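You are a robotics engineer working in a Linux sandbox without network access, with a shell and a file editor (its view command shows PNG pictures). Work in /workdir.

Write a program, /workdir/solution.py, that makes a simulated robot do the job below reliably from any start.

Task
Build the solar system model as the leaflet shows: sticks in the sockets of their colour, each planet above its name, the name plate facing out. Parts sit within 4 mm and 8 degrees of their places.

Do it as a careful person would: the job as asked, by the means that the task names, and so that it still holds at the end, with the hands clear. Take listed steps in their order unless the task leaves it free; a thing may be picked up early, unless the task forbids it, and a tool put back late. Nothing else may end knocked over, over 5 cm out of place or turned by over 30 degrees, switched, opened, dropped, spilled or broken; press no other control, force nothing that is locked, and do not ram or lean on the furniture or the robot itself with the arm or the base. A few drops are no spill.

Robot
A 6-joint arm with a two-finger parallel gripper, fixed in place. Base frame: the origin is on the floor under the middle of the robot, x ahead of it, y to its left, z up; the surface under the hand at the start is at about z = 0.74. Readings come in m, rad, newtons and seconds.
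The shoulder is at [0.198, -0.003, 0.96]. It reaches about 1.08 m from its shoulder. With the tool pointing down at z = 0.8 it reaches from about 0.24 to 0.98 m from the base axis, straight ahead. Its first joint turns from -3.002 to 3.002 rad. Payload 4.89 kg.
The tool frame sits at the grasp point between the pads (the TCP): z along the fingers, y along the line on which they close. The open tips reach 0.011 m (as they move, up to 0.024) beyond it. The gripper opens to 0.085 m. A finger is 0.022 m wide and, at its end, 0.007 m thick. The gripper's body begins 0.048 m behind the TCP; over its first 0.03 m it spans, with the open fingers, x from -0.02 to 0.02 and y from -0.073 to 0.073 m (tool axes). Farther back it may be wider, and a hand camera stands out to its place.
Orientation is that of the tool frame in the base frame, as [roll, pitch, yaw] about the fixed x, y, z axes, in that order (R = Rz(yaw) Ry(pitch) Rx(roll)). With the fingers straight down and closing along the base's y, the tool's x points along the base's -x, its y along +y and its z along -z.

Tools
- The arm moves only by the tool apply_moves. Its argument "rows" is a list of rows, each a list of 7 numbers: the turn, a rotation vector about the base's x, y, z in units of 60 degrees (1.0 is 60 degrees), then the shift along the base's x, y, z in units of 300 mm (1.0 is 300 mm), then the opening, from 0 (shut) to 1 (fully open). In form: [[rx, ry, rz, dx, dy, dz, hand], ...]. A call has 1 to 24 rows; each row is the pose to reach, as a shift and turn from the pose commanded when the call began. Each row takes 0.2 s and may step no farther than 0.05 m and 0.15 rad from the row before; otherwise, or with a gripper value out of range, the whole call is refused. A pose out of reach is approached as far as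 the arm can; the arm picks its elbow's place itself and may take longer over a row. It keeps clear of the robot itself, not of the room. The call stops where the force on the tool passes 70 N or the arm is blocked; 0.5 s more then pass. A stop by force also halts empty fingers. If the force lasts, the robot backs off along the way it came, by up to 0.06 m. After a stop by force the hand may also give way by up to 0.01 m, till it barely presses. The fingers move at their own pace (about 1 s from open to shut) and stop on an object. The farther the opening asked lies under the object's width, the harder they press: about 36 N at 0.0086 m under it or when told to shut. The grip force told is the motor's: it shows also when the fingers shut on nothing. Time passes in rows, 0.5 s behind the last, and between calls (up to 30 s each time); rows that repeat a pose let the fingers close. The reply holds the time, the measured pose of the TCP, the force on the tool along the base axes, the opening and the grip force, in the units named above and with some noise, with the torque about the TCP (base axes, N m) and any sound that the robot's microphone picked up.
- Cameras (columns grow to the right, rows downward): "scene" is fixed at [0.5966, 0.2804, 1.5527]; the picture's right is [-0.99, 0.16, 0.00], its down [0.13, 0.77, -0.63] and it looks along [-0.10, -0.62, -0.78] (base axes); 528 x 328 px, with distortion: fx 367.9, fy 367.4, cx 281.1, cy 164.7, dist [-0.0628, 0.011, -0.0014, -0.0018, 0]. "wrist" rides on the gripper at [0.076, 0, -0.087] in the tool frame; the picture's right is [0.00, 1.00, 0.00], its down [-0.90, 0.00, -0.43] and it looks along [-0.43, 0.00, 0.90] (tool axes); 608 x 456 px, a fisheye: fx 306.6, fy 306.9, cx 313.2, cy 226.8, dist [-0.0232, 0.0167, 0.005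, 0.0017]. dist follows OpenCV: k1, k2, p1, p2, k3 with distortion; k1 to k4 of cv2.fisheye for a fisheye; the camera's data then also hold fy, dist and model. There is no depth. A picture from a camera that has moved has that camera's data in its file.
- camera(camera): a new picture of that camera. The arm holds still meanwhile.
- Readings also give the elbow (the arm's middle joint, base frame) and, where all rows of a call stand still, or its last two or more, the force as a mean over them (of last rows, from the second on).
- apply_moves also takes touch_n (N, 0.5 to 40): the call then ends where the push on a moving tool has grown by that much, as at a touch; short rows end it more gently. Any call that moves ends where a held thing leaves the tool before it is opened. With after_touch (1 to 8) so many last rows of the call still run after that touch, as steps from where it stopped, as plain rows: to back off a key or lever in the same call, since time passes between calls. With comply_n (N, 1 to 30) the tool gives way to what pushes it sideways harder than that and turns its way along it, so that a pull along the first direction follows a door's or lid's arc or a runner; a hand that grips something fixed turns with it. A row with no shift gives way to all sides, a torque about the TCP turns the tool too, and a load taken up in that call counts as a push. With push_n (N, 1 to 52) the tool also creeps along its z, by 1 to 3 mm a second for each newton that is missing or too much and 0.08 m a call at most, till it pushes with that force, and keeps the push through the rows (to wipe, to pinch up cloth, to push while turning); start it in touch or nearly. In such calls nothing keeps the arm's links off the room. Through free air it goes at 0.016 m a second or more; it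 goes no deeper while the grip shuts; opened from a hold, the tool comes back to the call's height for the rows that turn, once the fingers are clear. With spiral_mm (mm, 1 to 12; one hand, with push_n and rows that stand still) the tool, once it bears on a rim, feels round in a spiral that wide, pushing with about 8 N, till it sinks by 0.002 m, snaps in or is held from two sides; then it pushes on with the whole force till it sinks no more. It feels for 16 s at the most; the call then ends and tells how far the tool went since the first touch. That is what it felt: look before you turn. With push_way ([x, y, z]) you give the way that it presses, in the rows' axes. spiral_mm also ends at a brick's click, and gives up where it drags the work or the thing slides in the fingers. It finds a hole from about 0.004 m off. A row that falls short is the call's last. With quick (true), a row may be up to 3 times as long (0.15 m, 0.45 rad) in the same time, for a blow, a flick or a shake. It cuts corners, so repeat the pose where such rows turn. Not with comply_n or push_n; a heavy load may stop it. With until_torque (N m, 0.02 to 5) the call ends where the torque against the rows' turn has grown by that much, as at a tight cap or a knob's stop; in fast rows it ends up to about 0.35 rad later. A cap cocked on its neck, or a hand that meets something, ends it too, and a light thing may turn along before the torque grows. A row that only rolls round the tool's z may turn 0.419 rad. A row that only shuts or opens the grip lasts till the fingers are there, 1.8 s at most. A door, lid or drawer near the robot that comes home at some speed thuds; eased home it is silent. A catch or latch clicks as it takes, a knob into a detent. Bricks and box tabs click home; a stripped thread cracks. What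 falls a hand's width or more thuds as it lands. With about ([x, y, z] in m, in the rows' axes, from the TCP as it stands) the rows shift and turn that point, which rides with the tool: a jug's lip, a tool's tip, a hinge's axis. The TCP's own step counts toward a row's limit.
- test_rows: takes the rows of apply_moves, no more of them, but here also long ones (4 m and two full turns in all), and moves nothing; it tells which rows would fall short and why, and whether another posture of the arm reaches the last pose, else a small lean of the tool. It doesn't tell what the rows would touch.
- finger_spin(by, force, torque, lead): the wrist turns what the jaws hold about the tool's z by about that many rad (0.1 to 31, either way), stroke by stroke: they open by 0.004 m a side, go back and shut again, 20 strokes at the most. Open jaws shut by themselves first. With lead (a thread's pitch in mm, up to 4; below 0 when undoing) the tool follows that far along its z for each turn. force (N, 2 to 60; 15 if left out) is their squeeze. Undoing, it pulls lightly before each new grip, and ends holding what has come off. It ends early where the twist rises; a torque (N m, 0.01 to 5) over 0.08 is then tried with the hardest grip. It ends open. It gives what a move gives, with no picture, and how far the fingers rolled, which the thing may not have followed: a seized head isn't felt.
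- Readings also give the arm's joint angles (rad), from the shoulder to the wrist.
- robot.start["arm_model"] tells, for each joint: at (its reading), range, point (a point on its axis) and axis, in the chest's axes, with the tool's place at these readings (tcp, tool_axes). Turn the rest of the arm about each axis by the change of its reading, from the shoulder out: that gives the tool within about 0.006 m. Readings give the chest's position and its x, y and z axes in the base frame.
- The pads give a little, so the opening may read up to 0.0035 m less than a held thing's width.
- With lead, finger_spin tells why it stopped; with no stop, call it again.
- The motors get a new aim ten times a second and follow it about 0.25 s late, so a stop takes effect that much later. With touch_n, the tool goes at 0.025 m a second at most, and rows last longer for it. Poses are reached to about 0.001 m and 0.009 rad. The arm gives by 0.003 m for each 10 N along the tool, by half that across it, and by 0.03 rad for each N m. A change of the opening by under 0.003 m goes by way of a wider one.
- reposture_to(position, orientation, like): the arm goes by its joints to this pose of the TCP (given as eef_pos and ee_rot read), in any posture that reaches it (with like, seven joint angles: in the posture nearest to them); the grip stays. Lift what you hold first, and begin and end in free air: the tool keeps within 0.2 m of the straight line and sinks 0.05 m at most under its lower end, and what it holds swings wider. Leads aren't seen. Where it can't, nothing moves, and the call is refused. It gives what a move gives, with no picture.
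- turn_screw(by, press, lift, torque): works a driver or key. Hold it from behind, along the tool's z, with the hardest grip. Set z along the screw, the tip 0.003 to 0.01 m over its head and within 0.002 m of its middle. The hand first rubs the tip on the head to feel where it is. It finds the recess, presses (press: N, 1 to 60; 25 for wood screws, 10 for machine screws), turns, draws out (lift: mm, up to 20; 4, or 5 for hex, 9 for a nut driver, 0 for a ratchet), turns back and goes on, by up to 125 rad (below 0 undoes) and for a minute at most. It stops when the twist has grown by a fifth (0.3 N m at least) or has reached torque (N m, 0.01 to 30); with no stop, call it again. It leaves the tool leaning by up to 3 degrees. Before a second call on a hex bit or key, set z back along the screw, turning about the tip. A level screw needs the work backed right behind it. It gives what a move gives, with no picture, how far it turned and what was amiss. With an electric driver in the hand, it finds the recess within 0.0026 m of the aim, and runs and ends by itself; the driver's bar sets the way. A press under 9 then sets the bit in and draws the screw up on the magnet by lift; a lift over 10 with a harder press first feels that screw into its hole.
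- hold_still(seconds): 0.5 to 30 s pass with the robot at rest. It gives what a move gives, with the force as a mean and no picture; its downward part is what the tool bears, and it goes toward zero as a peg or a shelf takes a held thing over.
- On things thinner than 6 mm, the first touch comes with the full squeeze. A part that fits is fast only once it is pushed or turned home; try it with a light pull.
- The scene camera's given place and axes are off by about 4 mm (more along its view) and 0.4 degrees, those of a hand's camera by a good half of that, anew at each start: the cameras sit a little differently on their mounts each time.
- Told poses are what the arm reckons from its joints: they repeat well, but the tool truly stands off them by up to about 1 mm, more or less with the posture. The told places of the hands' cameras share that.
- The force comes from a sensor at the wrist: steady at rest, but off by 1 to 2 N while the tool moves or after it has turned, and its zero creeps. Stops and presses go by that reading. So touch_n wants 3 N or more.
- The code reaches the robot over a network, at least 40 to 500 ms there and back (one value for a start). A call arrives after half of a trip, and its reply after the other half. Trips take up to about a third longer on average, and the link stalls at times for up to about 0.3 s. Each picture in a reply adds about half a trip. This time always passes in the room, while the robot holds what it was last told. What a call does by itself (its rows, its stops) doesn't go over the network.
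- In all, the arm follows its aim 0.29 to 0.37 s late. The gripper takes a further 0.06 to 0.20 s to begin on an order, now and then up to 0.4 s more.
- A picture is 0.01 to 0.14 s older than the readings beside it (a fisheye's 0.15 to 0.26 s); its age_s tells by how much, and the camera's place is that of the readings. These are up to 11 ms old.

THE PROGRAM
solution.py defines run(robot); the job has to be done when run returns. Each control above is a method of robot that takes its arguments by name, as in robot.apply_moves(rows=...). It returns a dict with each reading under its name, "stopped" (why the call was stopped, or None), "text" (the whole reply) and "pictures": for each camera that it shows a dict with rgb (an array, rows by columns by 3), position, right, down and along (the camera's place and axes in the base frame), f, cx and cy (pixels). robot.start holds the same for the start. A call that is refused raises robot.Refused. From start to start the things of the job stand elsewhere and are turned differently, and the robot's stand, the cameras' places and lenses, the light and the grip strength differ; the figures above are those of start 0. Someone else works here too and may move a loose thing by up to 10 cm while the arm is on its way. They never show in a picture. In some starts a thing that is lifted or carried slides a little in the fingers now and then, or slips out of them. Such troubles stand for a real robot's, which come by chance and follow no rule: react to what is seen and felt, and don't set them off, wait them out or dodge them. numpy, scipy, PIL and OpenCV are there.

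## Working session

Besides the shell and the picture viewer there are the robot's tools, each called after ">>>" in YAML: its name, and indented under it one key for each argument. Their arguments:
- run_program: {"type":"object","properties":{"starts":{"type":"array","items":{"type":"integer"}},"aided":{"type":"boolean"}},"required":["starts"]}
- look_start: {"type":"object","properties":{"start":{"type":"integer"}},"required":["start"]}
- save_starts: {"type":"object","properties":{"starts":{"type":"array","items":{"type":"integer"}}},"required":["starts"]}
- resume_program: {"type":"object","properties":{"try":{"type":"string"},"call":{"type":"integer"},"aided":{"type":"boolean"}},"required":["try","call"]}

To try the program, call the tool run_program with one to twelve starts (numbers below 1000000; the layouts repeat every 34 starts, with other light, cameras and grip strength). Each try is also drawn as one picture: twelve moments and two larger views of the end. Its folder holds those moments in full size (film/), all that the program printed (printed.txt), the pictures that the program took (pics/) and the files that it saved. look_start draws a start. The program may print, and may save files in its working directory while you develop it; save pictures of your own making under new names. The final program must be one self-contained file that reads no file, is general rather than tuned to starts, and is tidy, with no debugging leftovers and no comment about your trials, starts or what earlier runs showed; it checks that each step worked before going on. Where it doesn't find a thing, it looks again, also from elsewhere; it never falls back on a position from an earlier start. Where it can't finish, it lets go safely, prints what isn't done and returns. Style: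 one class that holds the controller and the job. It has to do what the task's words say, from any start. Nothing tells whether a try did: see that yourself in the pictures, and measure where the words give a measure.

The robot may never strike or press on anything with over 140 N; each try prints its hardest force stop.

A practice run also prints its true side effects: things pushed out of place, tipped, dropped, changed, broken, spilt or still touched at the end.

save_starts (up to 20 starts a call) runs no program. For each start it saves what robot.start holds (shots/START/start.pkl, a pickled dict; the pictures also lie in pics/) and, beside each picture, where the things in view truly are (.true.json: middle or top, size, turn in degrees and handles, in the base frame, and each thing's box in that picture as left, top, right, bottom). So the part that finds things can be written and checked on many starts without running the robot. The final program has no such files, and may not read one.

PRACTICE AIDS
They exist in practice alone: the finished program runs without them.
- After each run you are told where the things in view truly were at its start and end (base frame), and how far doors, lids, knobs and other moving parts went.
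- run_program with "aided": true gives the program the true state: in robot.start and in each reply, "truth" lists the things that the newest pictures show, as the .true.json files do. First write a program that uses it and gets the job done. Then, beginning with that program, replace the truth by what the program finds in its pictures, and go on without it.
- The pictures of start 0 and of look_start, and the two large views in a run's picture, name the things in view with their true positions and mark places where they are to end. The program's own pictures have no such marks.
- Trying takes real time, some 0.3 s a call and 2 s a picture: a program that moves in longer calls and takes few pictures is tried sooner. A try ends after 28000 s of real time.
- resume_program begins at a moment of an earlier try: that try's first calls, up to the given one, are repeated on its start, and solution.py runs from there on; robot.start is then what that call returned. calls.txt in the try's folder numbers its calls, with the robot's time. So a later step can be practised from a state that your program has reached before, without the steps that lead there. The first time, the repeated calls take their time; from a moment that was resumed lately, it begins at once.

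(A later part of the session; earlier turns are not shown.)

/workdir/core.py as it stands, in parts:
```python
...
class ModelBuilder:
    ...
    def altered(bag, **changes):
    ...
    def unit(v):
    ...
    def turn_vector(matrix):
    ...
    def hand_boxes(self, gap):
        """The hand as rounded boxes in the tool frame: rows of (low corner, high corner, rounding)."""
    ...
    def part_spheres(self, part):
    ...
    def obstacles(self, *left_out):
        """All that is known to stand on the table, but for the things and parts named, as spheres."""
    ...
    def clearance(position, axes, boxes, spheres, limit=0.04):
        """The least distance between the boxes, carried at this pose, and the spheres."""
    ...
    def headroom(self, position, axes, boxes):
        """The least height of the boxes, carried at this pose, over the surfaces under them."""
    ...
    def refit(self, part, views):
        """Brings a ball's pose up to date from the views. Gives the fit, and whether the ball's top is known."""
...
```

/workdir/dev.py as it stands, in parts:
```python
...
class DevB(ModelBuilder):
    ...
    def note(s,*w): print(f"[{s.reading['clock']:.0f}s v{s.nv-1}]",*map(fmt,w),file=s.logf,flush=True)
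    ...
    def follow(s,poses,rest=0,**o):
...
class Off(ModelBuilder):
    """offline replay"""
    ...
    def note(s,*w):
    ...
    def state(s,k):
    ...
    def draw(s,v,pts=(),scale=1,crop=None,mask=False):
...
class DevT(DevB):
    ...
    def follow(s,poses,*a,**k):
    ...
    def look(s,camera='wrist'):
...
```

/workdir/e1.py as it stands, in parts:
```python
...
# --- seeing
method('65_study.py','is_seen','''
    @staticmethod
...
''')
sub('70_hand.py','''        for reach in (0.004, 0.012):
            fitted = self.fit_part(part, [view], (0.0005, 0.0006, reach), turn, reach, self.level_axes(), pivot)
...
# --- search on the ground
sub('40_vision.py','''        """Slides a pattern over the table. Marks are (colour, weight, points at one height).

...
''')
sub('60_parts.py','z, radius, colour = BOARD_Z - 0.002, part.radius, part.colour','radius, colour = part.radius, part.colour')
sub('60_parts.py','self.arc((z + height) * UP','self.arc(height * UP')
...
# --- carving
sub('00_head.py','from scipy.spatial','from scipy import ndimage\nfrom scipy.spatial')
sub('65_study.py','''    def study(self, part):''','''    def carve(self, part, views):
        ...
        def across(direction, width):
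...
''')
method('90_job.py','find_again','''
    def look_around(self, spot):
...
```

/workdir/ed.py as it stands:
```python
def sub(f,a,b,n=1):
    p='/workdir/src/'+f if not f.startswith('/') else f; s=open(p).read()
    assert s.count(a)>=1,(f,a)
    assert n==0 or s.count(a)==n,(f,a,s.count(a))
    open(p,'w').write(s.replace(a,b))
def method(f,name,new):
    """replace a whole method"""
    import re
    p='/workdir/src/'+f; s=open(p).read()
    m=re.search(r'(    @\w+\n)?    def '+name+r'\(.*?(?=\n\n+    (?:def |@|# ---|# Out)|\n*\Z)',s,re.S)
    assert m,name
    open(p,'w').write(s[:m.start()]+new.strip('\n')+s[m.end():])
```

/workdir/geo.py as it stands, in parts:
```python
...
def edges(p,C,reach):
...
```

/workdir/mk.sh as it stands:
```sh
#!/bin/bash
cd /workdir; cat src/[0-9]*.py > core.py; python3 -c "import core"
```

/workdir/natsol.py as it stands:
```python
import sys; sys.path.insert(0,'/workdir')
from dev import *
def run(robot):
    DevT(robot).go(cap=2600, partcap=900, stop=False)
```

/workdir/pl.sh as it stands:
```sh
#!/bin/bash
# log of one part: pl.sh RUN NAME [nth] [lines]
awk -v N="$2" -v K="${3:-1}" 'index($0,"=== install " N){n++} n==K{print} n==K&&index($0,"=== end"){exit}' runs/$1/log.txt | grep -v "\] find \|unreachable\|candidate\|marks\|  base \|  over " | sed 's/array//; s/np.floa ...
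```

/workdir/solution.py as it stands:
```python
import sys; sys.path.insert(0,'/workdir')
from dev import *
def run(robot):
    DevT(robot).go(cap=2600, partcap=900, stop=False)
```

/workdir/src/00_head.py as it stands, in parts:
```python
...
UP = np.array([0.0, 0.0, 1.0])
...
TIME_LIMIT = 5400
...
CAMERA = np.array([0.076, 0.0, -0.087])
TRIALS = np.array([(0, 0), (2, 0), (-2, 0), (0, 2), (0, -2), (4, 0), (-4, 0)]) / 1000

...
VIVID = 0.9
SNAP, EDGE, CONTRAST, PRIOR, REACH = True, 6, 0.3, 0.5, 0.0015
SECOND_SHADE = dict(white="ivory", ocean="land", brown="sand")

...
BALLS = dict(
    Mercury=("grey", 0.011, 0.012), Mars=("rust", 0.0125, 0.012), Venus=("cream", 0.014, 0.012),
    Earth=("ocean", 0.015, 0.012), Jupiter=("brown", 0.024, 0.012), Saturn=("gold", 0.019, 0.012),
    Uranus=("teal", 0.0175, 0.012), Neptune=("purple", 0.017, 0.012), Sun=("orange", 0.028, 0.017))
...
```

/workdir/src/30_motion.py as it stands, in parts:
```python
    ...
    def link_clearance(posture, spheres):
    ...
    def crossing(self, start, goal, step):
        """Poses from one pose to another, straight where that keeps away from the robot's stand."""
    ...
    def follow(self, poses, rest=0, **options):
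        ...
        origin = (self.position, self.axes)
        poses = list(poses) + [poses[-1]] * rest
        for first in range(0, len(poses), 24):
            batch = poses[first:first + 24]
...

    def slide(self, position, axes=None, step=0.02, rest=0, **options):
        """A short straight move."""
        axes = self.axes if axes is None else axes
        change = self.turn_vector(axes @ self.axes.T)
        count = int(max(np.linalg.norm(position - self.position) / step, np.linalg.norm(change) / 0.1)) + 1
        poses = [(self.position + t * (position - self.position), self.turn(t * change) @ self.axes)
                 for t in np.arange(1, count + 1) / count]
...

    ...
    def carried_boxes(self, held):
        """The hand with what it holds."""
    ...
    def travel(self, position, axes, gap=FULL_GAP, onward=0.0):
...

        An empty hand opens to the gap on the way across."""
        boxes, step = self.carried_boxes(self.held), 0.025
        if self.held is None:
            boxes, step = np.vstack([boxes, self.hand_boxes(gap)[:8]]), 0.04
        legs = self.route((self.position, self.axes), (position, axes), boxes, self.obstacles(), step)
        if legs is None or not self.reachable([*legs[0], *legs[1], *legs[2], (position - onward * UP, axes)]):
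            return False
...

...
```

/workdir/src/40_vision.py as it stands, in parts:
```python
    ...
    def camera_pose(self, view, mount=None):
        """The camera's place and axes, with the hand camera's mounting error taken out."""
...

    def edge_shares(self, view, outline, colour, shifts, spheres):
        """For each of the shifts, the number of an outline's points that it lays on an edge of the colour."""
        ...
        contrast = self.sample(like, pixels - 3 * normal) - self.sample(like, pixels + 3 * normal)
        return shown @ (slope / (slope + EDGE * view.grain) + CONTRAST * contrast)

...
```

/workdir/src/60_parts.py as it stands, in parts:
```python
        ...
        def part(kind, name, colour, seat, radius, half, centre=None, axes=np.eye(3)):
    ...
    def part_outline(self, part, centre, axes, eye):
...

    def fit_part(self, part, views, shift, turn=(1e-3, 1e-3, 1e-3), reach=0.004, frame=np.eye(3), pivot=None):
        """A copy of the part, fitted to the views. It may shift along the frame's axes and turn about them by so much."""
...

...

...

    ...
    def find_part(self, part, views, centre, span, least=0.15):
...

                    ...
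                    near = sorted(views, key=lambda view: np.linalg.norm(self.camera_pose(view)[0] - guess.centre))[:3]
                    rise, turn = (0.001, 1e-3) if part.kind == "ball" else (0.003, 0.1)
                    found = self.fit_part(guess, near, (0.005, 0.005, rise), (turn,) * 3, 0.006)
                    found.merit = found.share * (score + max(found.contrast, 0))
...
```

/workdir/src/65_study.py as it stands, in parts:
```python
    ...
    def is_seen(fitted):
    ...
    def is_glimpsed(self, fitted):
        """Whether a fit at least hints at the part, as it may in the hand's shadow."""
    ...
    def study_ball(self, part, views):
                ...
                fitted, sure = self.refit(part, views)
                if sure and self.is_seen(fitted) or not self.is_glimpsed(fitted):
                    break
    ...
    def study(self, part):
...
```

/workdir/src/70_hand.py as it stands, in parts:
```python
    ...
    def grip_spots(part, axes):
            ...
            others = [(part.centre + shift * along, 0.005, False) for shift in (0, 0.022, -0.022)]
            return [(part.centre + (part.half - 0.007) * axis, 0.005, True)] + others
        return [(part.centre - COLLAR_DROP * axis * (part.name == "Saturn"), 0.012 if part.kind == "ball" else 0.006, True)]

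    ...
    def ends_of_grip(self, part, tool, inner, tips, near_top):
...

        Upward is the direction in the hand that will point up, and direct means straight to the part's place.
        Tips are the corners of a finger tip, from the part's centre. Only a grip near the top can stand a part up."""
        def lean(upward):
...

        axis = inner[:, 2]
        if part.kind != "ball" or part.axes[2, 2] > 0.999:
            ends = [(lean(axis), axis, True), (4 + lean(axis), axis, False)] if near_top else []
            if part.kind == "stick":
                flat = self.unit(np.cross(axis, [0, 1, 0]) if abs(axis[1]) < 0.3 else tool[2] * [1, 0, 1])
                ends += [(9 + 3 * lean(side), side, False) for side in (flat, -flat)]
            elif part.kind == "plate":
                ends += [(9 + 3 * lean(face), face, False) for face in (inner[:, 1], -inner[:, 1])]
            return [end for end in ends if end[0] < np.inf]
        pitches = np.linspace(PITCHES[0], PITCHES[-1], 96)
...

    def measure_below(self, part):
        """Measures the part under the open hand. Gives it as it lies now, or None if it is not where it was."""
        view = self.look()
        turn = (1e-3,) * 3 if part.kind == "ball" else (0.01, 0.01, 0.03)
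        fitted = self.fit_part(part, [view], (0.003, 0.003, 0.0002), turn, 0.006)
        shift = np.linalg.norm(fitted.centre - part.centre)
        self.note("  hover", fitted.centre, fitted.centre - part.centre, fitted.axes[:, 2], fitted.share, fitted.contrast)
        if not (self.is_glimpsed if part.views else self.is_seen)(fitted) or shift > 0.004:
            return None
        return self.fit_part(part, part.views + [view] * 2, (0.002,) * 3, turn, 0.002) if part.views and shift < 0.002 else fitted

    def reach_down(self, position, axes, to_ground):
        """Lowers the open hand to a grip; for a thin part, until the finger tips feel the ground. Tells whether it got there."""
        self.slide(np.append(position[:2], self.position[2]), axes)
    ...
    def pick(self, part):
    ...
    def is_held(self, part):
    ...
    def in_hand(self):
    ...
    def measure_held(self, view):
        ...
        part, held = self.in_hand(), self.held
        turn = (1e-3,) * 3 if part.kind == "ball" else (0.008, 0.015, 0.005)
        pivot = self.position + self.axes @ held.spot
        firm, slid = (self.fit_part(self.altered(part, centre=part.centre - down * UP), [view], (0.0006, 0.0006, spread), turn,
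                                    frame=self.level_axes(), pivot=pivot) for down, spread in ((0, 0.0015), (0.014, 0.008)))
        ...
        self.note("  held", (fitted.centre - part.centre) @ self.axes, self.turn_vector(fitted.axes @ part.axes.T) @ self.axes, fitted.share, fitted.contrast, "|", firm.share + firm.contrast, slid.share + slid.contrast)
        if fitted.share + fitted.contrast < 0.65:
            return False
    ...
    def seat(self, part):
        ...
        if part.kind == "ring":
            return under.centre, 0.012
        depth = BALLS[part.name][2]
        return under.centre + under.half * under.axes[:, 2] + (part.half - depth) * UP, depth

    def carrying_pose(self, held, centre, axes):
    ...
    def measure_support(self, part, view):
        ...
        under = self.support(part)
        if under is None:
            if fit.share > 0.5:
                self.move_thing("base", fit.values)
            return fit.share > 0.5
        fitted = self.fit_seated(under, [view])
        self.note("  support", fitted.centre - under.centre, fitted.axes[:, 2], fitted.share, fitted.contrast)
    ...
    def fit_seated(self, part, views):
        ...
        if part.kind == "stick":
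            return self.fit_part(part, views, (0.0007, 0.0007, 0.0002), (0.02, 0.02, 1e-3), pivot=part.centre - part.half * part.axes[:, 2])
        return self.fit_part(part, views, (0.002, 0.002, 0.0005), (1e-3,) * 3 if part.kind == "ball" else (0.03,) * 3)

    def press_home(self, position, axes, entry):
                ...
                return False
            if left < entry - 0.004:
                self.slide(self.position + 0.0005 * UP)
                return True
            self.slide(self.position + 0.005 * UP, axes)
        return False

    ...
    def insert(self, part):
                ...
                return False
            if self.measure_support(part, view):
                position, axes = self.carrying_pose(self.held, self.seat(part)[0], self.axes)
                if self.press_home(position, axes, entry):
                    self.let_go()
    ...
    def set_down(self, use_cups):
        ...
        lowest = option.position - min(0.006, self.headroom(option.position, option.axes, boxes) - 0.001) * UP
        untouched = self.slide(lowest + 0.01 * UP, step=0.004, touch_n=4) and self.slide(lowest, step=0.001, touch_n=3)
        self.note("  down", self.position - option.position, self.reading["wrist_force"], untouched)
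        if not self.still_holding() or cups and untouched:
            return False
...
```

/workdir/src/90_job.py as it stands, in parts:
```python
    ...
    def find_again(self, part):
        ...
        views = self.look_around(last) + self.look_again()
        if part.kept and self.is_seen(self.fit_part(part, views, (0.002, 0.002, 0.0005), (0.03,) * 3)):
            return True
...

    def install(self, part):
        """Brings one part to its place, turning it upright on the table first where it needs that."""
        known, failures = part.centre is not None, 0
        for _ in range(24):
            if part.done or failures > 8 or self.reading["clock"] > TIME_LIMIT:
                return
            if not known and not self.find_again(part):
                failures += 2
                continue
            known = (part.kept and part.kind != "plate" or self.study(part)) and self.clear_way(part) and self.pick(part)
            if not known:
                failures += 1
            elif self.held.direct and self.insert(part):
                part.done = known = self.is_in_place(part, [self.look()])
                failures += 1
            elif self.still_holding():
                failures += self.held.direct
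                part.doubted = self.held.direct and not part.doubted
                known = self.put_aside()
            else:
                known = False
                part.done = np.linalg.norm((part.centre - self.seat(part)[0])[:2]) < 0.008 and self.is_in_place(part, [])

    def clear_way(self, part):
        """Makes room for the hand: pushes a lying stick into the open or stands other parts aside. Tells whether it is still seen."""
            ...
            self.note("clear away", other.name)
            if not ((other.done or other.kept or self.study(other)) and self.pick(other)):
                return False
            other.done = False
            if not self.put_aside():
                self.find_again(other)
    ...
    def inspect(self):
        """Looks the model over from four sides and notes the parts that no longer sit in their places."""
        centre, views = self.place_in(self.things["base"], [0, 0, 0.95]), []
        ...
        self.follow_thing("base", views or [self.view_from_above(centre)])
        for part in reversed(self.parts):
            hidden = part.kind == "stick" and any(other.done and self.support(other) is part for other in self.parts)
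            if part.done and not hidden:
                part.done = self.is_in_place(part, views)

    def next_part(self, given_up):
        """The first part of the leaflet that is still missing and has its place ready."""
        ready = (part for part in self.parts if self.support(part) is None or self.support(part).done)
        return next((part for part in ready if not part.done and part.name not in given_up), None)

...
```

View /workdir/runs/023_start110/film.png

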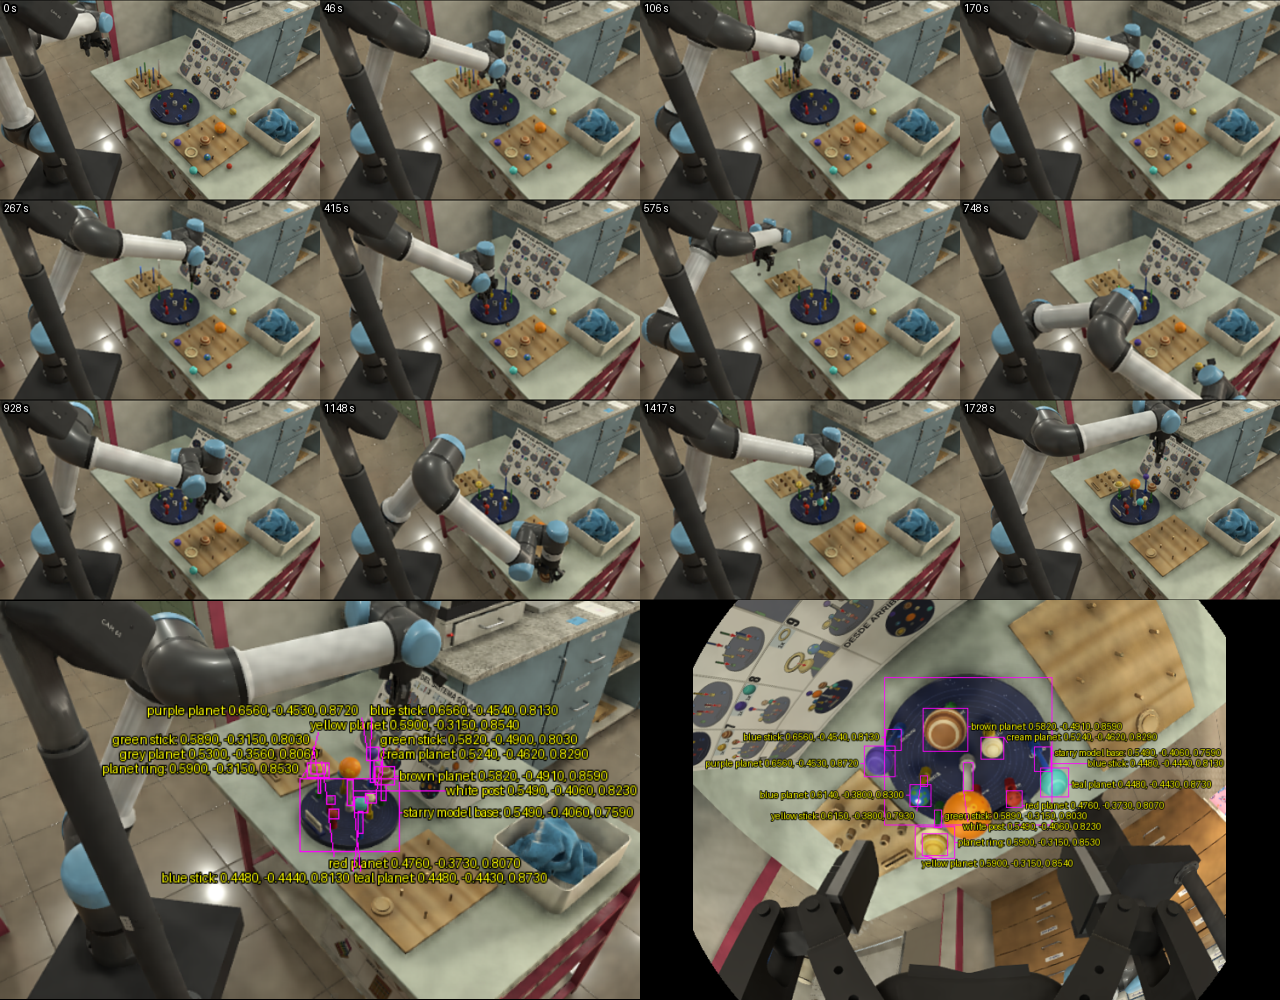

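```bash
cd /workdir && cat > e2.py <<'E'
from ed import *
import re
sub('00_head.py','SNAP, EDGE, CONTRAST, PRIOR, REACH = True, 6, 0.3, 0.5, 0.0015\n','')
sub('40_vision.py','slope / (slope + EDGE * view.grain) + CONTRAST * contrast','slope / (slope + 6 * view.grain) + 0.3 * contrast')
sub('00_head.py','(4, 0), (-4, 0)]','(4, 0), (-4, 0), (2, 2), (-2, -2), (2, -2), (-2, 2)]')
method('60_parts.py','fit_part','''
    def best_shift(self, part, views, shift, frame, spheres):
        """The shift along the frame's axes, of about this size at most, that lays most of a part's outline on edges."""
        grid = np.array(list(product(*(np.arange(-count, count + 1) / 1000 for count in np.round(1500 * np.array(shift))))))
        scores = -0.5 * ((grid / shift) ** 2).sum(1)
        for view in views:
            outline = self.part_outline(part, part.centre, part.axes, self.camera_pose(view)[0])
            scores += self.edge_counts(view, outline, part.colour, grid @ frame.T, spheres)
        return grid[scores.argmax()]

    def fit_part(self, part, views, shift, turn=RIGID, reach=0.004, frame=np.eye(3), pivot=None):
        """A copy of the part, fitted to the views. It may shift along the frame's axes and turn about them by so much."""
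        pivot, turn = part.centre if pivot is None else pivot, RIGID if part.kind == "ball" else turn

        def pose(x):
            change = self.turn(frame @ x[3:])
            return pivot + change @ (part.centre - pivot) + frame @ x[:3], change @ part.axes

        spheres, start = self.obstacles(part.name), np.zeros(6)
        if self.held is not None and not self.is_held(part):
            spheres = np.vstack([spheres, self.part_spheres(self.in_hand())])
        apart = np.linalg.norm(spheres[:, :3] - part.centre, axis=1)
        spheres = spheres[(apart < 0.2) & (spheres[:, 2] > part.centre[2] - max(part.half, part.radius))]
        if part.kind == "ball" or self.is_held(part):
            start[:3], reach = self.best_shift(part, views, shift, frame, spheres), 0.0015
        fit = self.fit(views, lambda x, eye: [(self.part_outline(part, *pose(x), eye), part.colour)],
                       np.zeros(6), [*shift, *turn], reach, spheres, start=start)
        centre, axes = pose(fit.values)
        return self.altered(part, centre=centre, axes=axes, share=fit.share, contrast=fit.contrast)
''')
sub('40_vision.py','def edge_shares','def edge_counts')
sub('00_head.py','TRIALS =','RIGID = (0.001, 0.001, 0.001)\nTRIALS =')
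sub('60_parts.py','''                    rise, turn = (0.001, 1e-3) if part.kind == "ball" else (0.003, 0.1)
                    found = self.fit_part(guess, near, (0.005, 0.005, rise), (turn,) * 3, 0.006)''','''                    found = self.fit_part(guess, near, (0.005, 0.005, 0.001 if part.kind == "ball" else 0.003), (0.1,) * 3, 0.006)''')
sub('65_study.py','if sure and self.is_seen(fitted) or not','if sure and self.is_seen(fitted) and fitted.share > 0.6 or not')

# motion
method('30_motion.py','straight','''
    def between(self, start, goal, step, angle=0.14):
        """Poses straight from one pose to another, so far apart at most."""
        shift, change = goal[0] - start[0], self.turn_vector(goal[1] @ start[1].T)
        count = int(max(np.linalg.norm(shift) / step, np.linalg.norm(change) / angle)) + 1
        return [(start[0] + t * shift, self.turn(t * change) @ start[1]) for t in np.arange(1, count + 1) / count]
''')
method('30_motion.py','route','''
    def is_clear(self, pose, boxes, spheres, margin):
        """Whether the hand and the arm keep well away from everything at a pose."""
        if self.clearance(*pose, boxes, spheres) < margin or self.headroom(*pose, boxes) < margin + 0.015:
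            return False
        posture = self.posture(*pose)
        return posture is None or self.link_clearance(posture, spheres) > 0.01

    def route(self, start, goal, boxes, step, margin, climb):
        """The poses up, across and down that keep clear; None if the arm cannot follow.

        The way across stays as low as it can, rising and falling by climb at most with each step."""
        ends, spheres = [start[0][2], goal[0][2]], self.obstacles()
        poses = [start] + self.crossing(*((np.append(position[:2], max(ends)), axes) for position, axes in (start, goal)), step)
        numbers, needs = np.arange(len(poses)), np.full(len(poses), min(ends))
        needs[[0, -1]] = ends
        while needs.max() < 1.25:
            heights = (needs - climb * np.maximum(np.abs(numbers[:, None] - numbers) - 1, 0)).max(1)
            poses = [(np.append(position[:2], height), axes) for (position, axes), height in zip(poses, heights)]
            tight = [k for k in numbers[1:] if not self.is_clear(poses[k], boxes, spheres, margin)]
            if not tight:
                rise = self.between(start, poses[0], step) if heights[0] > ends[0] + 0.002 else []
                sink = self.between(poses[-1], goal, step) if heights[-1] > ends[1] else []
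                return (rise, poses[1:], sink) if all(self.posture(*pose) for pose in poses[1:]) else None
            needs[tight] = heights[tight] + 0.015
        return None
''')
sub('30_motion.py','''        poses = list(poses) + [poses[-1]] * rest
''','''        poses = [pose for ends in zip([origin, *poses], poses) for pose in self.between(*ends, 0.046)] + [poses[-1]] * rest
''')
method('30_motion.py','slide','''
    def slide(self, position, axes=None, step=0.02, rest=0, **options):
        """A short straight move."""
        goal = (position, self.axes if axes is None else axes)
        return self.follow(self.between((self.position, self.axes), goal, step, 0.1), rest, **options)
''')
sub('30_motion.py','''        An empty hand opens to the gap on the way across."""
        boxes, step = self.carried_boxes(self.held), 0.025
        if self.held is None:
            boxes, step = np.vstack([boxes, self.hand_boxes(gap)[:8]]), 0.04
        legs = self.route((self.position, self.axes), (position, axes), boxes, self.obstacles(), step)
''','''        An empty hand goes across level and opens to the gap on the way. A part is carried slowly and low."""
        start, boxes = (self.position, self.axes), self.carried_boxes(self.held)
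        if self.held is None:
            legs = self.route(start, (position, axes), np.vstack([boxes, self.hand_boxes(gap)[:8]]), 0.04, 0.02, 0)
        else:
            legs = self.route(start, (position, axes), boxes, 0.025, 0.025, 0.03)
''')

# hand
sub('70_hand.py','(part.half - 0.007) * axis, 0.005, True)]','(part.half - 0.007) * axis, 0.012, True)]')
sub('70_hand.py','0.012 if part.kind == "ball" else 0.006, True)]','0.018 if part.kind == "ball" else 0.006, True)]')
sub('70_hand.py','''                flat = self.unit(np.cross(axis, [0, 1, 0]) if abs(axis[1]) < 0.3 else tool[2] * [1, 0, 1])
                ends += [(9 + 3 * lean(side), side, False) for side in (flat, -flat)]
            elif part.kind == "plate":
                ends += [(9 + 3 * lean(face), face, False) for face in (inner[:, 1], -inner[:, 1])]
''','''                flat = self.unit(np.cross(axis, [0, 1, 0]) if abs(axis[1]) < 0.3 else tool[2] * [1, 0, 1])
            if part.kind in ("stick", "plate"):
                ends += [(9 + 3 * lean(side) - 100 * min((tips @ side).min() + 0.003, 0), side, False) for side in (flat, -flat)]
''')
sub('70_hand.py','''        axis = inner[:, 2]
        if part.kind != "ball" or''','''        _, flat, axis = inner.T
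        if part.kind != "ball" or''')
method('70_hand.py','measure_below','''
    def measure_below(self, part):
        """Measures the part under the open hand. Gives it as it lies now, or None if it is not where it was."""
        view, turn = self.look(), (0.01, 0.01, 0.03)
        alone = self.fit_part(part, [view], (0.003, 0.003, 0.0002), turn, 0.006)
        self.note("  hover", alone.centre, alone.centre - part.centre, alone.axes[:, 2], alone.share, alone.contrast)
        if not part.views:
            return alone if self.is_seen(alone) and np.linalg.norm(alone.centre - part.centre) < 0.004 else None
        joint = self.fit_part(part, part.views + [view] * 2, (0.002,) * 3, turn, 0.002)
        here = self.fit_part(joint, [view], (0.0003,) * 3, reach=0.001)
        self.note("  joint", joint.centre - part.centre, joint.share, here.share, here.contrast)
        return joint if self.is_glimpsed(here) and here.share > alone.share - 0.2 else None
''')
sub('70_hand.py','''        turn = (1e-3,) * 3 if part.kind == "ball" else (0.008, 0.015, 0.005)
        pivot = self.position + self.axes @ held.spot
''','''        pivot, turn = self.position + self.axes @ held.spot, (0.008, 0.015, 0.005)
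''')
sub('70_hand.py','if fitted.share + fitted.contrast < 0.65:','if fitted.share + max(fitted.contrast, 0) < 0.55:')
sub('70_hand.py','''            return under.centre, 0.012
        depth = BALLS[part.name][2]
        return under.centre + under.half * under.axes[:, 2] + (part.half - depth) * UP, depth
''','''            return self.seat(under)[0], 0.012
        depth = BALLS[part.name][2]
        return self.seat(under)[0] + (under.half + part.half - depth) * UP, depth

    def aim(self, part):
        """A part's place, allowing for how its support stands."""
        centre, under = self.seat(part)[0], self.support(part)
        if under is None:
            return centre
        return centre + under.centre - self.seat(under)[0] + (under.kind == "stick") * under.half * (under.axes[:, 2] - UP)
''')
sub('70_hand.py','''        if under is None:
            if fit.share > 0.5:
                self.move_thing("base", fit.values)
            return fit.share > 0.5
''','''        if fit.share > 0.5 and (under is None or np.linalg.norm((fit.values - self.things["base"])[:3] * [1, 1, 0.1]) > 0.001):
            self.move_thing("base", fit.values)
        if under is None:
            return fit.share > 0.5
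''')
sub('70_hand.py','(0.02, 0.02, 1e-3), pivot','(0.012, 0.012, 0.001), pivot')
sub('70_hand.py','(0.002, 0.002, 0.0005), (1e-3,) * 3 if part.kind == "ball" else (0.03,) * 3)','(0.002, 0.002, 0.0005), (0.03,) * 3)')
sub('70_hand.py','''            if left < entry - 0.004:
                self.slide(self.position + 0.0005 * UP)
                return True
            self.slide(self.position + 0.005 * UP, axes)
''','''            if left < 0.45 * entry:
                self.slide(self.position + 0.0005 * UP)
                return True
            self.slide(self.position + max(0.005, entry + 0.003 - left) * UP, axes, step=0.005)
''')
sub('70_hand.py','''            if self.measure_support(part, view):
                position, axes = self.carrying_pose(self.held, self.seat(part)[0], self.axes)
''','''            position, axes = self.carrying_pose(self.held, self.aim(part) + rise * UP, self.axes)
            if position[2] > self.position[2] + 0.004 and self.slide(position, axes, step=0.01, rest=2):
                view = self.look()
            if self.measure_support(part, view):
                position, axes = self.carrying_pose(self.held, self.aim(part), self.axes)
''')
sub('70_hand.py','''        untouched = self.slide(lowest + 0.01 * UP, step=0.004, touch_n=4) and self.slide(lowest, step=0.001, touch_n=3)
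''','''        self.slide(lowest + 0.01 * UP, step=0.004, touch_n=4)
        untouched = self.slide(lowest, step=0.001, touch_n=3)
''')

# job
method('90_job.py','install','''
    def install(self, part):
        """Brings one part to its place, turning it upright on the table first where it needs that."""
        known, failures = part.centre is not None, 0
        for _ in range(24):
            if part.done or failures > 8 or self.reading["clock"] > TIME_LIMIT:
                break
            if not known and not self.find_again(part):
                failures += 2
            elif not (part.kept and part.kind != "plate" or self.study(part)):
                known, failures = False, failures + 1
            elif not (self.clear_way(part) and self.pick(part)):
                known, failures = not part.kept and failures % 2 == 0, failures + 1
            elif self.held.direct and self.insert(part):
                part.done = known = self.is_in_place(part, [self.look()])
                failures += 1
            elif self.still_holding():
                failures += self.held.direct
                part.doubted = self.held.direct and not part.doubted
                known = self.put_aside()
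            else:
                known = False
                part.done = np.linalg.norm((part.centre - self.seat(part)[0])[:2]) < 0.008 and self.is_in_place(part, [])
''')
sub('90_job.py','''            if not ((other.done or other.kept or self.study(other)) and self.pick(other)):
                return False
            other.done = False
''','''            if not (other.done or other.kept or self.study(other)):
                other.centre = None
                continue
            if not self.pick(other):
                return False
            other.done = False
''')
sub('90_job.py','''        for part in reversed(self.parts):
            hidden = part.kind == "stick" and any(other.done and self.support(other) is part for other in self.parts)
            if part.done and not hidden:
                part.done = self.is_in_place(part, views)
''','''        for part in reversed(self.parts):
            hidden = part.kind == "stick" and any(other.done and self.support(other) is part for other in self.parts)
            if self.is_ready(part) and not hidden:
                part.done = self.is_in_place(part, views)

    def is_ready(self, part):
        """Whether what the part is to rest on is in place."""
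        return self.support(part) is None or self.support(part).done
''')
sub('90_job.py','''        ready = (part for part in self.parts if self.support(part) is None or self.support(part).done)
        return next((part for part in ready if not part.done and part.name not in given_up), None)''','''        return next((part for part in self.parts if self.is_ready(part) and not part.done and part.name not in given_up), None)''')
sub('90_job.py','notes the parts that no longer sit in their places','notes which parts sit in their places')
E
python3 e2.py && ./mk.sh && cat > t29.py <<'E'
# replays hover checks
from dev import *
import re,sys
n=0; T=0
for run in sorted(os.listdir('runs')):
    if run[:3]<'019' or not os.path.exists(f'runs/{run}/log.txt'): continue
    L=open(f'runs/{run}/log.txt').read().split('\n')
    for i,l in enumerate(L):
        m=re.match(r'\[\d+s v\d+\] grip (.*?) \[',l)
        if m: name=m.group(1)
        m=re.match(r'\[\d+s v(\d+)\]   hover(.*)',l)
        if not m: continue
        k=int(m.group(1)); went=any('at grip' in x for x in L[i+1:i+5])
        o=Off(run); o.state(k); p=o.part(name); got=[]; o.note=lambda *w:got.append(w); o.look=lambda:o.view(k)
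        if not p.views: continue
        t=time.time(); f=o.measure_below(p); T+=time.time()-t; n+=1
        a,j=got
        if (f is not None)!=went or np.linalg.norm(j[1])>0.0012 or j[3]<a[4]-0.12: print(run[:3],run[9:],k,name[:12],went,f is not None,'alone',(a[2]*1000).round(1),'%.2f %.2f'%a[4:6],'joint',(j[1]*1000).round(1),'%.2f %.2f %.2f'%j[2:5],flush=True)
print(n,T/n)
E
python3 t29.py
```

```text
019 41 28 red stick of True True alone [-1.   0.1  0. ] 0.98 0.65 joint [-0.1 -0.1 -0.1] 0.83 0.82 0.67
019 41 77 green stick  False True alone [ 4.  -0.3  0. ] 0.72 0.32 joint [ 0.  -0.   0.4] 0.73 0.67 0.32
019 41 91 green stick  False True alone [ 4.  -0.2  0. ] 0.69 0.36 joint [-0.   0.   0.1] 0.73 0.62 0.36
019 46 80 green stick  True True alone [ 0.4 -1.2  0. ] 0.93 0.47 joint [-0.1 -0.2  0.2] 0.72 0.79 0.46
020 47 117 Jupiter True True alone [-1.3  0.1 -0. ] 0.73 0.58 joint [-1.3  0.6  0.9] 0.79 0.73 0.61
020 47 153 Jupiter False True alone [0.2 0.1 0. ] 0.73 0.54 joint [0.4 0.4 0.4] 0.76 0.79 0.55
020 47 164 Jupiter True True alone [-2.2 -0.1  0. ] 0.77 0.56 joint [-2.8 -0.2  1.2] 0.82 0.90 0.57
021 50 102 Saturn False True alone [-7.   5.3 -0. ] 0.43 0.27 joint [0.5 0.1 0.9] 0.40 0.44 0.14
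022 44 200 name plate True False alone [ 0.1  0.4 -0. ] 0.71 0.43 joint [-0.1  0.4 -0.5] 0.55 0.40 0.43
023 110 54 Mercury True True alone [0.  0.9 0. ] 0.92 0.43 joint [0.  0.9 1.4] 0.80 0.96 0.37
023 110 86 Jupiter False True alone [ 2.2  1.6 -0. ] 0.58 0.47 joint [2.3 1.2 0.7] 0.61 0.56 0.48
023 110 97 Jupiter True True alone [-2.5  0.1 -0. ] 0.58 0.30 joint [-3.1 -0.1  2.3] 0.56 0.51 0.34
023 117 122 Jupiter True True alone [-1.3  2.8 -0. ] 0.46 0.36 joint [-0.   0.3 -2. ] 0.55 0.59 0.14
023 58 92 Saturn False True alone [0.2 0.1 0. ] 0.98 0.25 joint [0.2 0.1 0. ] 0.83 0.98 0.25
220 0.09323979832909324
```

```bash
cd /workdir && python3 - <<'E'
from ed import *
sub('70_hand.py','''        return joint if self.is_glimpsed(here) and here.share > alone.share - 0.2 else None''','''        agreed = self.is_seen(alone) and np.linalg.norm(alone.centre - joint.centre) < 0.0012
        return joint if agreed or self.is_glimpsed(here) and here.share > alone.share - 0.2 else None''')
E
./mk.sh; grep "v\(9[89]\|10[0-9]\|11[0-3]\)\]" runs/021_start50/log.txt | grep "refit\|hover\|grip\|truth\|DROP" | sed 's/  */ /g' | cut -c1-140; cat > t22.py <<'E'
from dev import *
import vw
o=Off('021_start50'); o.state(102); p=o.part('Saturn'); vs=p.views+[o.view(102)]; ims=[]; old=o.altered(p)
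for n in (1,2,3): o.refit(p,vs[:n])
for q in (old,p):
    for v in vs: ims.append(o.draw(v,[o.part_outline(q,q.centre,q.axes,o.camera_pose(v)[0])],2.5,(q.centre,300),mask=True))
vw.grid(ims,4)
E
python3 t22.py | grep refit
```

```text
[734s v99] refit Saturn 1 [ 0.2844 -0.5911 0.7573] [-0.5909 0.1953 0.7828] False 0.3078 -0.0000
[734s v99] refit Saturn 1 [ 0.2327 -0.5459 0.7556] [ 0. -0. 1.] True 0.7143 0.7593
[737s v100] refit Saturn 2 [ 0.2323 -0.546 0.7549] [-0. -0. 1.] False 0.5212 0.3754
[743s v101] refit Saturn 3 [ 0.2303 -0.5464 0.7503] [0. 0. 1.] True 0.4623 0.3681
[747s v101] grip Saturn [ 0.2303 -0.5464 0.7631] (array([0., 0., 0.]), np.float64(-0.8657133772305452)) room 0.0182 gap 0.0574 direct True [
[747s v102] hover [ 0.2321 -0.5453 0.7503] [0.0018 0.0012 0. ] [ 0. -0. 1.] 0.3156 0.1533
[788s v111] refit Saturn 1 [ 0.2216 -0.5356 0.7562] [0. 0. 1.] True 0.8571 0.7133
[791s v112] refit Saturn 2 [ 0.2213 -0.5355 0.7572] [-0. 0. 1.] True 0.7547 0.6562
[795s v112] grip Saturn [ 0.2213 -0.5355 0.7631] (array([0., 0., 0.]), np.float64(-0.088987173311039)) room 0.0205 gap 0.0574 direct True [ 
[795s v113] hover [ 0.2206 -0.5355 0.7572] [-0.0006 0. -0. ] [-0. 0. 1.] 0.7000 0.5843
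[799s v113] at grip [ 0.0003 -0.0007 -0.0001] [-0.2, 0.1, -0.1]
  refit Saturn 1 [ 0.2338 -0.5459  0.7579] [ 0. -0.  1.] True 0.6735 0.6520
  refit Saturn 2 [ 0.2341 -0.5459  0.7588] [ 0. -0.  1.] False 0.4781 0.2875
  refit Saturn 3 [ 0.2334 -0.546   0.758 ] [-0. -0.  1.] False 0.4443 0.2334
```

View /workdir/v/a.png

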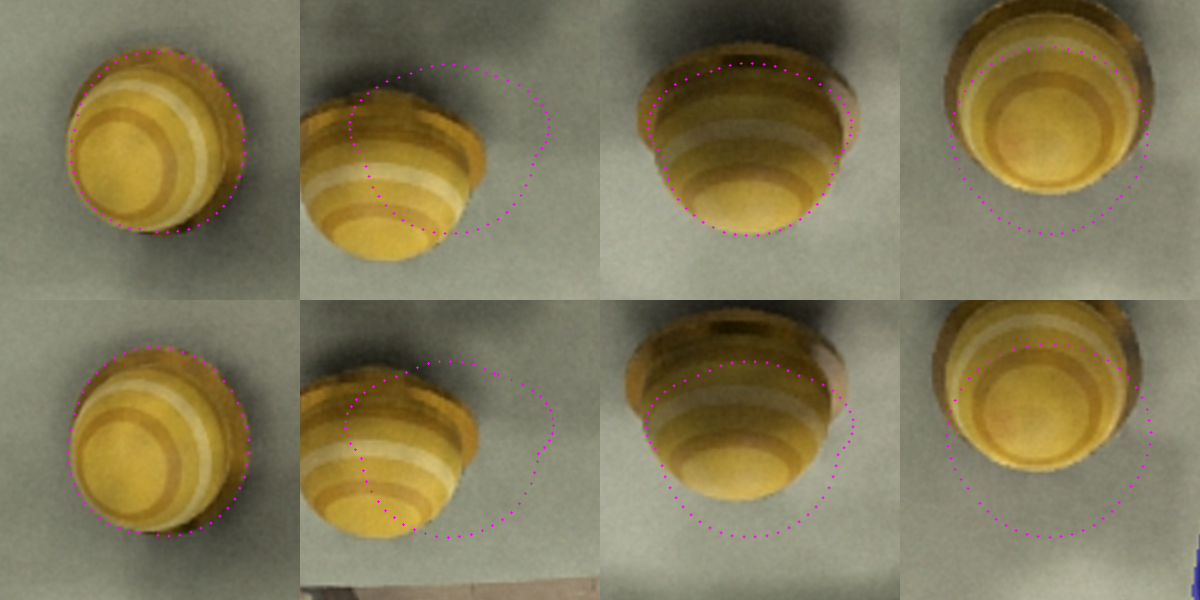

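```bash
cd /workdir && python3 - <<'E'
from ed import *
sub('70_hand.py','''        return joint if agreed or self.is_glimpsed(here) and here.share > alone.share - 0.2 else None''','''        seen = self.is_seen(here) or self.is_glimpsed(here) and joint.share > 0.6
        return joint if agreed or seen and here.share > alone.share - 0.2 else None''')
E
./mk.sh; cp natsol.py solution.py
```

```text
(no output)
```

>>> run_program:
  starts: [107,117,104,122]

```text
start 107: the program ran to its end; ended at 1402 s after 716 calls; force stops 0; side effects: solar mercury is still touched; picture: runs/024_start107/film.png
truly, at the start (base frame, m): starry model base middle [0.408, 0.173, 0.759], turned -90.0 degrees; red stick middle [0.423, 0.405, 0.773], turned -89.0 degrees; grey planet middle [0.503, -0.303, 0.75], turned -177.0 degrees; yellow stick middle [0.477, 0.456, 0.783], turned -89.0 degrees; cream planet middle [0.498, -0.179, 0.761], turned -175.0 degrees; yellow stick middle [0.421, 0.505, 0.783], turned -89.0 degrees; blue planet middle [0.408, -0.027, 0.762], turned 39.0 degrees; red stick middle [0.479, 0.356, 0.773], turned -89.0 degrees; red planet middle [0.568, -0.176, 0.759], turned 31.0 degrees; green stick middle [0.476, 0.506, 0.793], turned -89.0 degrees; brown planet middle [0.532, -0.319, 0.763], turned -85.0 degrees; planet ring middle [0.337, -0.145, 0.758], turned -90.0 degrees; green stick middle [0.424, 0.355, 0.793], turned -89.0 degrees; yellow planet middle [0.551, -0.104, 0.766], turned -23.0 degrees; blue stick middle [0.422, 0.455, 0.803], turned -89.0 degrees; teal planet middle [0.516, -0.03, 0.765], turned -108.0 degrees
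truly, at the end (base frame, m): starry model base middle [0.408, 0.173, 0.759], turned -90.0 degrees; red stick middle [0.334, 0.143, 0.783], turned -89.0 degrees; grey planet middle [0.467, 0.61, 0.774], turned -160.0 degrees; cream planet middle [0.431, 0.115, 0.829], turned -175.0 degrees; yellow stick middle [0.436, 0.237, 0.793], turned -89.0 degrees; blue planet middle [0.408, -0.027, 0.762], turned 39.0 degrees; red stick middle [0.358, 0.194, 0.783], turned -89.0 degrees; red planet middle [0.334, 0.143, 0.807], turned 31.0 degrees; green stick middle [0.491, 0.138, 0.803], turned -89.0 degrees; brown planet middle [0.491, 0.139, 0.859], turned -56.0 degrees; planet ring middle [0.371, 0.265, 0.853], turned -45.0 degrees; green stick middle [0.371, 0.264, 0.803], turned -89.0 degrees; yellow planet middle [0.371, 0.265, 0.854], turned -27.0 degrees; blue stick middle [0.516, 0.217, 0.813], turned -89.0 degrees; teal planet middle [0.366, 0.073, 0.873], turned -107.0 degrees; blue stick middle [0.366, 0.073, 0.813], turned -103.0 degrees
ABORT part cap

start 117: the program ran to its end; ended at 1015 s after 659 calls; force stops 0; side effects: none; picture: runs/024_start117/film.png
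truly, at the start (base frame, m): starry model base middle [0.594, -0.307, 0.759], turned -133.0 degrees; red stick middle [0.72, -0.082, 0.773], turned -140.0 degrees; grey planet middle [0.5, -0.42, 0.75], turned -85.0 degrees; yellow stick middle [0.794, -0.092, 0.783], turned -140.0 degrees; cream planet middle [0.301, -0.346, 0.761], turned -66.0 degrees; yellow stick middle [0.797, -0.018, 0.783], turned -140.0 degrees; blue planet middle [0.449, -0.557, 0.762], turned -90.0 degrees; red stick middle [0.717, -0.156, 0.773], turned -140.0 degrees; red planet middle [0.324, -0.702, 0.751], turned 158.0 degrees; green stick middle [0.832, -0.06, 0.793], turned -140.0 degrees; brown planet middle [0.389, -0.43, 0.771], turned 25.0 degrees; planet ring middle [0.272, -0.419, 0.758], turned -133.0 degrees; green stick middle [0.682, -0.114, 0.793], turned -140.0 degrees; yellow planet middle [0.396, -0.659, 0.767], turned -156.0 degrees; blue stick middle [0.759, -0.05, 0.803], turned -140.0 degrees; teal planet middle [0.237, -0.484, 0.765], turned -15.0 degrees
truly, at the end (base frame, m): starry model base middle [0.594, -0.307, 0.759], turned -133.0 degrees; grey planet middle [0.572, -0.257, 0.806], turned -11.0 degrees; cream planet middle [0.573, -0.365, 0.829], turned -65.0 degrees; yellow stick middle [0.658, -0.278, 0.793], turned -140.0 degrees; blue planet middle [0.658, -0.278, 0.83], turned -90.0 degrees; red planet middle [0.519, -0.279, 0.807], turned 158.0 degrees; green stick middle [0.633, -0.388, 0.803], turned -140.0 degrees; brown planet middle [0.633, -0.387, 0.859], turned 25.0 degrees; planet ring middle [0.628, -0.213, 0.853], turned 147.0 degrees; green stick middle [0.629, -0.214, 0.803], turned -140.0 degrees; yellow planet middle [0.628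, -0.214, 0.854], turned -148.0 degrees; blue stick middle [0.704, -0.347, 0.813], turned -140.0 degrees; teal planet middle [0.496, -0.351, 0.873], turned -15.0 degrees; blue stick middle [0.496, -0.352, 0.813], turned -141.0 degrees; purple planet middle [0.704, -0.347, 0.872], turned -17.0 degrees; white post middle [0.594, -0.307, 0.823], turned -140.0 degrees
The model is complete.

start 104: the program ran to its end; ended at 980 s after 532 calls; force stops 0; side effects: none; picture: runs/024_start104/film.png
truly, at the start (base frame, m): starry model base middle [0.681, -0.073, 0.759], turned -179.0 degrees; red stick middle [0.695, 0.163, 0.773], turned -91.0 degrees; grey planet middle [0.782, -0.566, 0.75], turned 49.0 degrees; yellow stick middle [0.751, 0.212, 0.783], turned -91.0 degrees; cream planet middle [0.536, -0.483, 0.753], turned -131.0 degrees; yellow stick middle [0.697, 0.263, 0.783], turned -91.0 degrees; blue planet middle [0.802, -0.258, 0.754], turned 164.0 degrees; red stick middle [0.749, 0.112, 0.773], turned -91.0 degrees; red planet middle [0.554, -0.331, 0.759], turned -94.0 degrees; green stick middle [0.751, 0.262, 0.793], turned -91.0 degrees; brown planet middle [0.752, -0.326, 0.771], turned -89.0 degrees; planet ring middle [0.587, -0.395, 0.758], turned -90.0 degrees; green stick middle [0.694, 0.113, 0.793], turned -91.0 degrees; yellow planet middle [0.615, -0.317, 0.767], turned 98.0 degrees; blue stick middle [0.696, 0.213, 0.803], turned -91.0 degrees; teal planet middle [0.717, -0.248, 0.757], turned 175.0 degrees
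truly, at the end (base frame, m): starry model base middle [0.681, -0.073, 0.759], turned -179.0 degrees; grey planet middle [0.701, -0.023, 0.806], turned 80.0 degrees; yellow stick middle [0.624, -0.098, 0.793], turned -91.0 degrees; cream planet middle [0.624, -0.098, 0.829], turned -161.0 degrees; yellow stick middle [0.747, -0.099, 0.793], turned -91.0 degrees; blue planet middle [0.747, -0.099, 0.83], turned 164.0 degrees; red planet middle [0.649, 0.0, 0.807], turned -94.0 degrees; green stick middle [0.649, -0.156, 0.803], turned -92.0 degrees; brown planet middle [0.649, -0.155, 0.859], turned -90.0 degrees; planet ring middle [0.771, -0.033, 0.853], turned -120.0 degrees; green stick middle [0.772, -0.033, 0.803], turned -91.0 degrees; yellow planet middle [0.772, -0.033, 0.854], turned 97.0 degrees; teal planet middle [0.581, -0.034, 0.873], turned 175.0 degrees; blue stick middle [0.581, -0.034, 0.813], turned -106.0 degrees; purple planet middle [0.729, -0.18, 0.872], turned 66.0 degrees; white post middle [0.682, -0.073, 0.823], turned -91.0 degrees
The model is complete.

start 122: the program ran to its end; ended at 1641 s after 995 calls; force stops 0; side effects: none; picture: runs/024_start122/film.png
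truly, at the start (base frame, m): starry model base middle [0.417, 0.202, 0.759], turned -93.0 degrees; grey planet middle [0.265, -0.024, 0.75], turned 158.0 degrees; yellow stick middle [0.466, 0.508, 0.783], turned -97.0 degrees; cream planet middle [0.566, -0.266, 0.753], turned 78.0 degrees; yellow stick middle [0.417, 0.564, 0.783], turned -97.0 degrees; blue planet middle [0.451, -0.268, 0.754], turned -66.0 degrees; red planet middle [0.425, -0.028, 0.759], turned -94.0 degrees; green stick middle [0.472, 0.558, 0.793], turned -97.0 degrees; brown planet middle [0.383, -0.258, 0.763], turned -62.0 degrees; planet ring middle [0.337, -0.095, 0.758], turned -90.0 degrees; green stick middle [0.4, 0.415, 0.793], turned -97.0 degrees; yellow planet middle [0.614, -0.023, 0.76], turned -72.0 degrees; blue stick middle [0.412, 0.515, 0.803], turned -97.0 degrees; teal planet middle [0.344, -0.169, 0.765], turned -171.0 degrees; blue stick middle [0.46, 0.459, 0.803], turned -97.0 degrees; purple planet middle [0.449, -0.179, 0.764], turned 141.0 degrees
truly, at the end (base frame, m): starry model base middle [0.417, 0.202, 0.759], turned -93.0 degrees; grey planet middle [0.368, 0.225, 0.806], turned 100.0 degrees; yellow stick middle [0.438, 0.144, 0.793], turned -99.0 degrees; cream planet middle [0.438, 0.144, 0.829], turned 77.0 degrees; yellow stick middle [0.447, 0.266, 0.793], turned -97.0 degrees; blue planet middle [0.447, 0.266, 0.83], turned -66.0 degrees; red planet middle [0.342, 0.176, 0.807], turned -93.0 degrees; brown planet middle [0.499, 0.163, 0.859], turned -62.0 degrees; planet ring middle [0.384, 0.295, 0.853], turned 61.0 degrees; green stick middle [0.383, 0.295, 0.803], turned -96.0 degrees; yellow planet middle [0.384, 0.295, 0.854], turned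 -19.0 degrees; blue stick middle [0.527, 0.242, 0.813], turned -154.0 degrees; teal planet middle [0.371, 0.105, 0.873], turned -171.0 degrees; blue stick middle [0.371, 0.104, 0.813], turned -97.0 degrees; purple planet middle [0.527, 0.243, 0.872], turned 141.0 degrees; white post middle [0.417, 0.202, 0.823], turned -96.0 degrees
The model is complete.
```

```bash
cd /workdir; ./sm.sh $(ls runs | grep ^024); ./pl.sh 024_start107 "Mercury" 1 200 | grep -v "refit\|joint\|at grip" | cut -c1-165 | head -70
```

```text
024_start104 977 s
  Saturn@552 79s ok grips2 down1 touch1 chk1 
024_start107 1372 s
  Mercury@397 45s FAIL grips0 down0 touch0 chk0 look look look look look look
  Earth@442 0s FAIL grips0 down0 touch0 chk0 look look look look
  Venus@442 248s ok grips1 down0 touch1 chk1 look R:out of reach, approached as far as the  look
024_start117 1012 s
  Mercury@350 146s ok grips3 down2 touch1 chk1 look
  Saturn@564 76s ok grips2 down1 touch1 chk1 
  name plate@855 140s ok grips3 down1 touch1 chk1 lost R:stopped in row 1: the held thing left t
024_start122 1638 s
  blue stick of Neptune@254 126s ok grips2 down0 touch1 chk4 R:stopped in row 18: the held thing left  lost look
  Saturn@593 78s ok grips2 down1 touch1 chk1 
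  Sun@844 719s ok grips7 down4 touch45 chk1 R:stopped in row 9: the held thing left t lost look R:stopped in row 7: the held thing left t lost look
[397s v45] === install Mercury
[442s v87] === end Mercury False real 519
```

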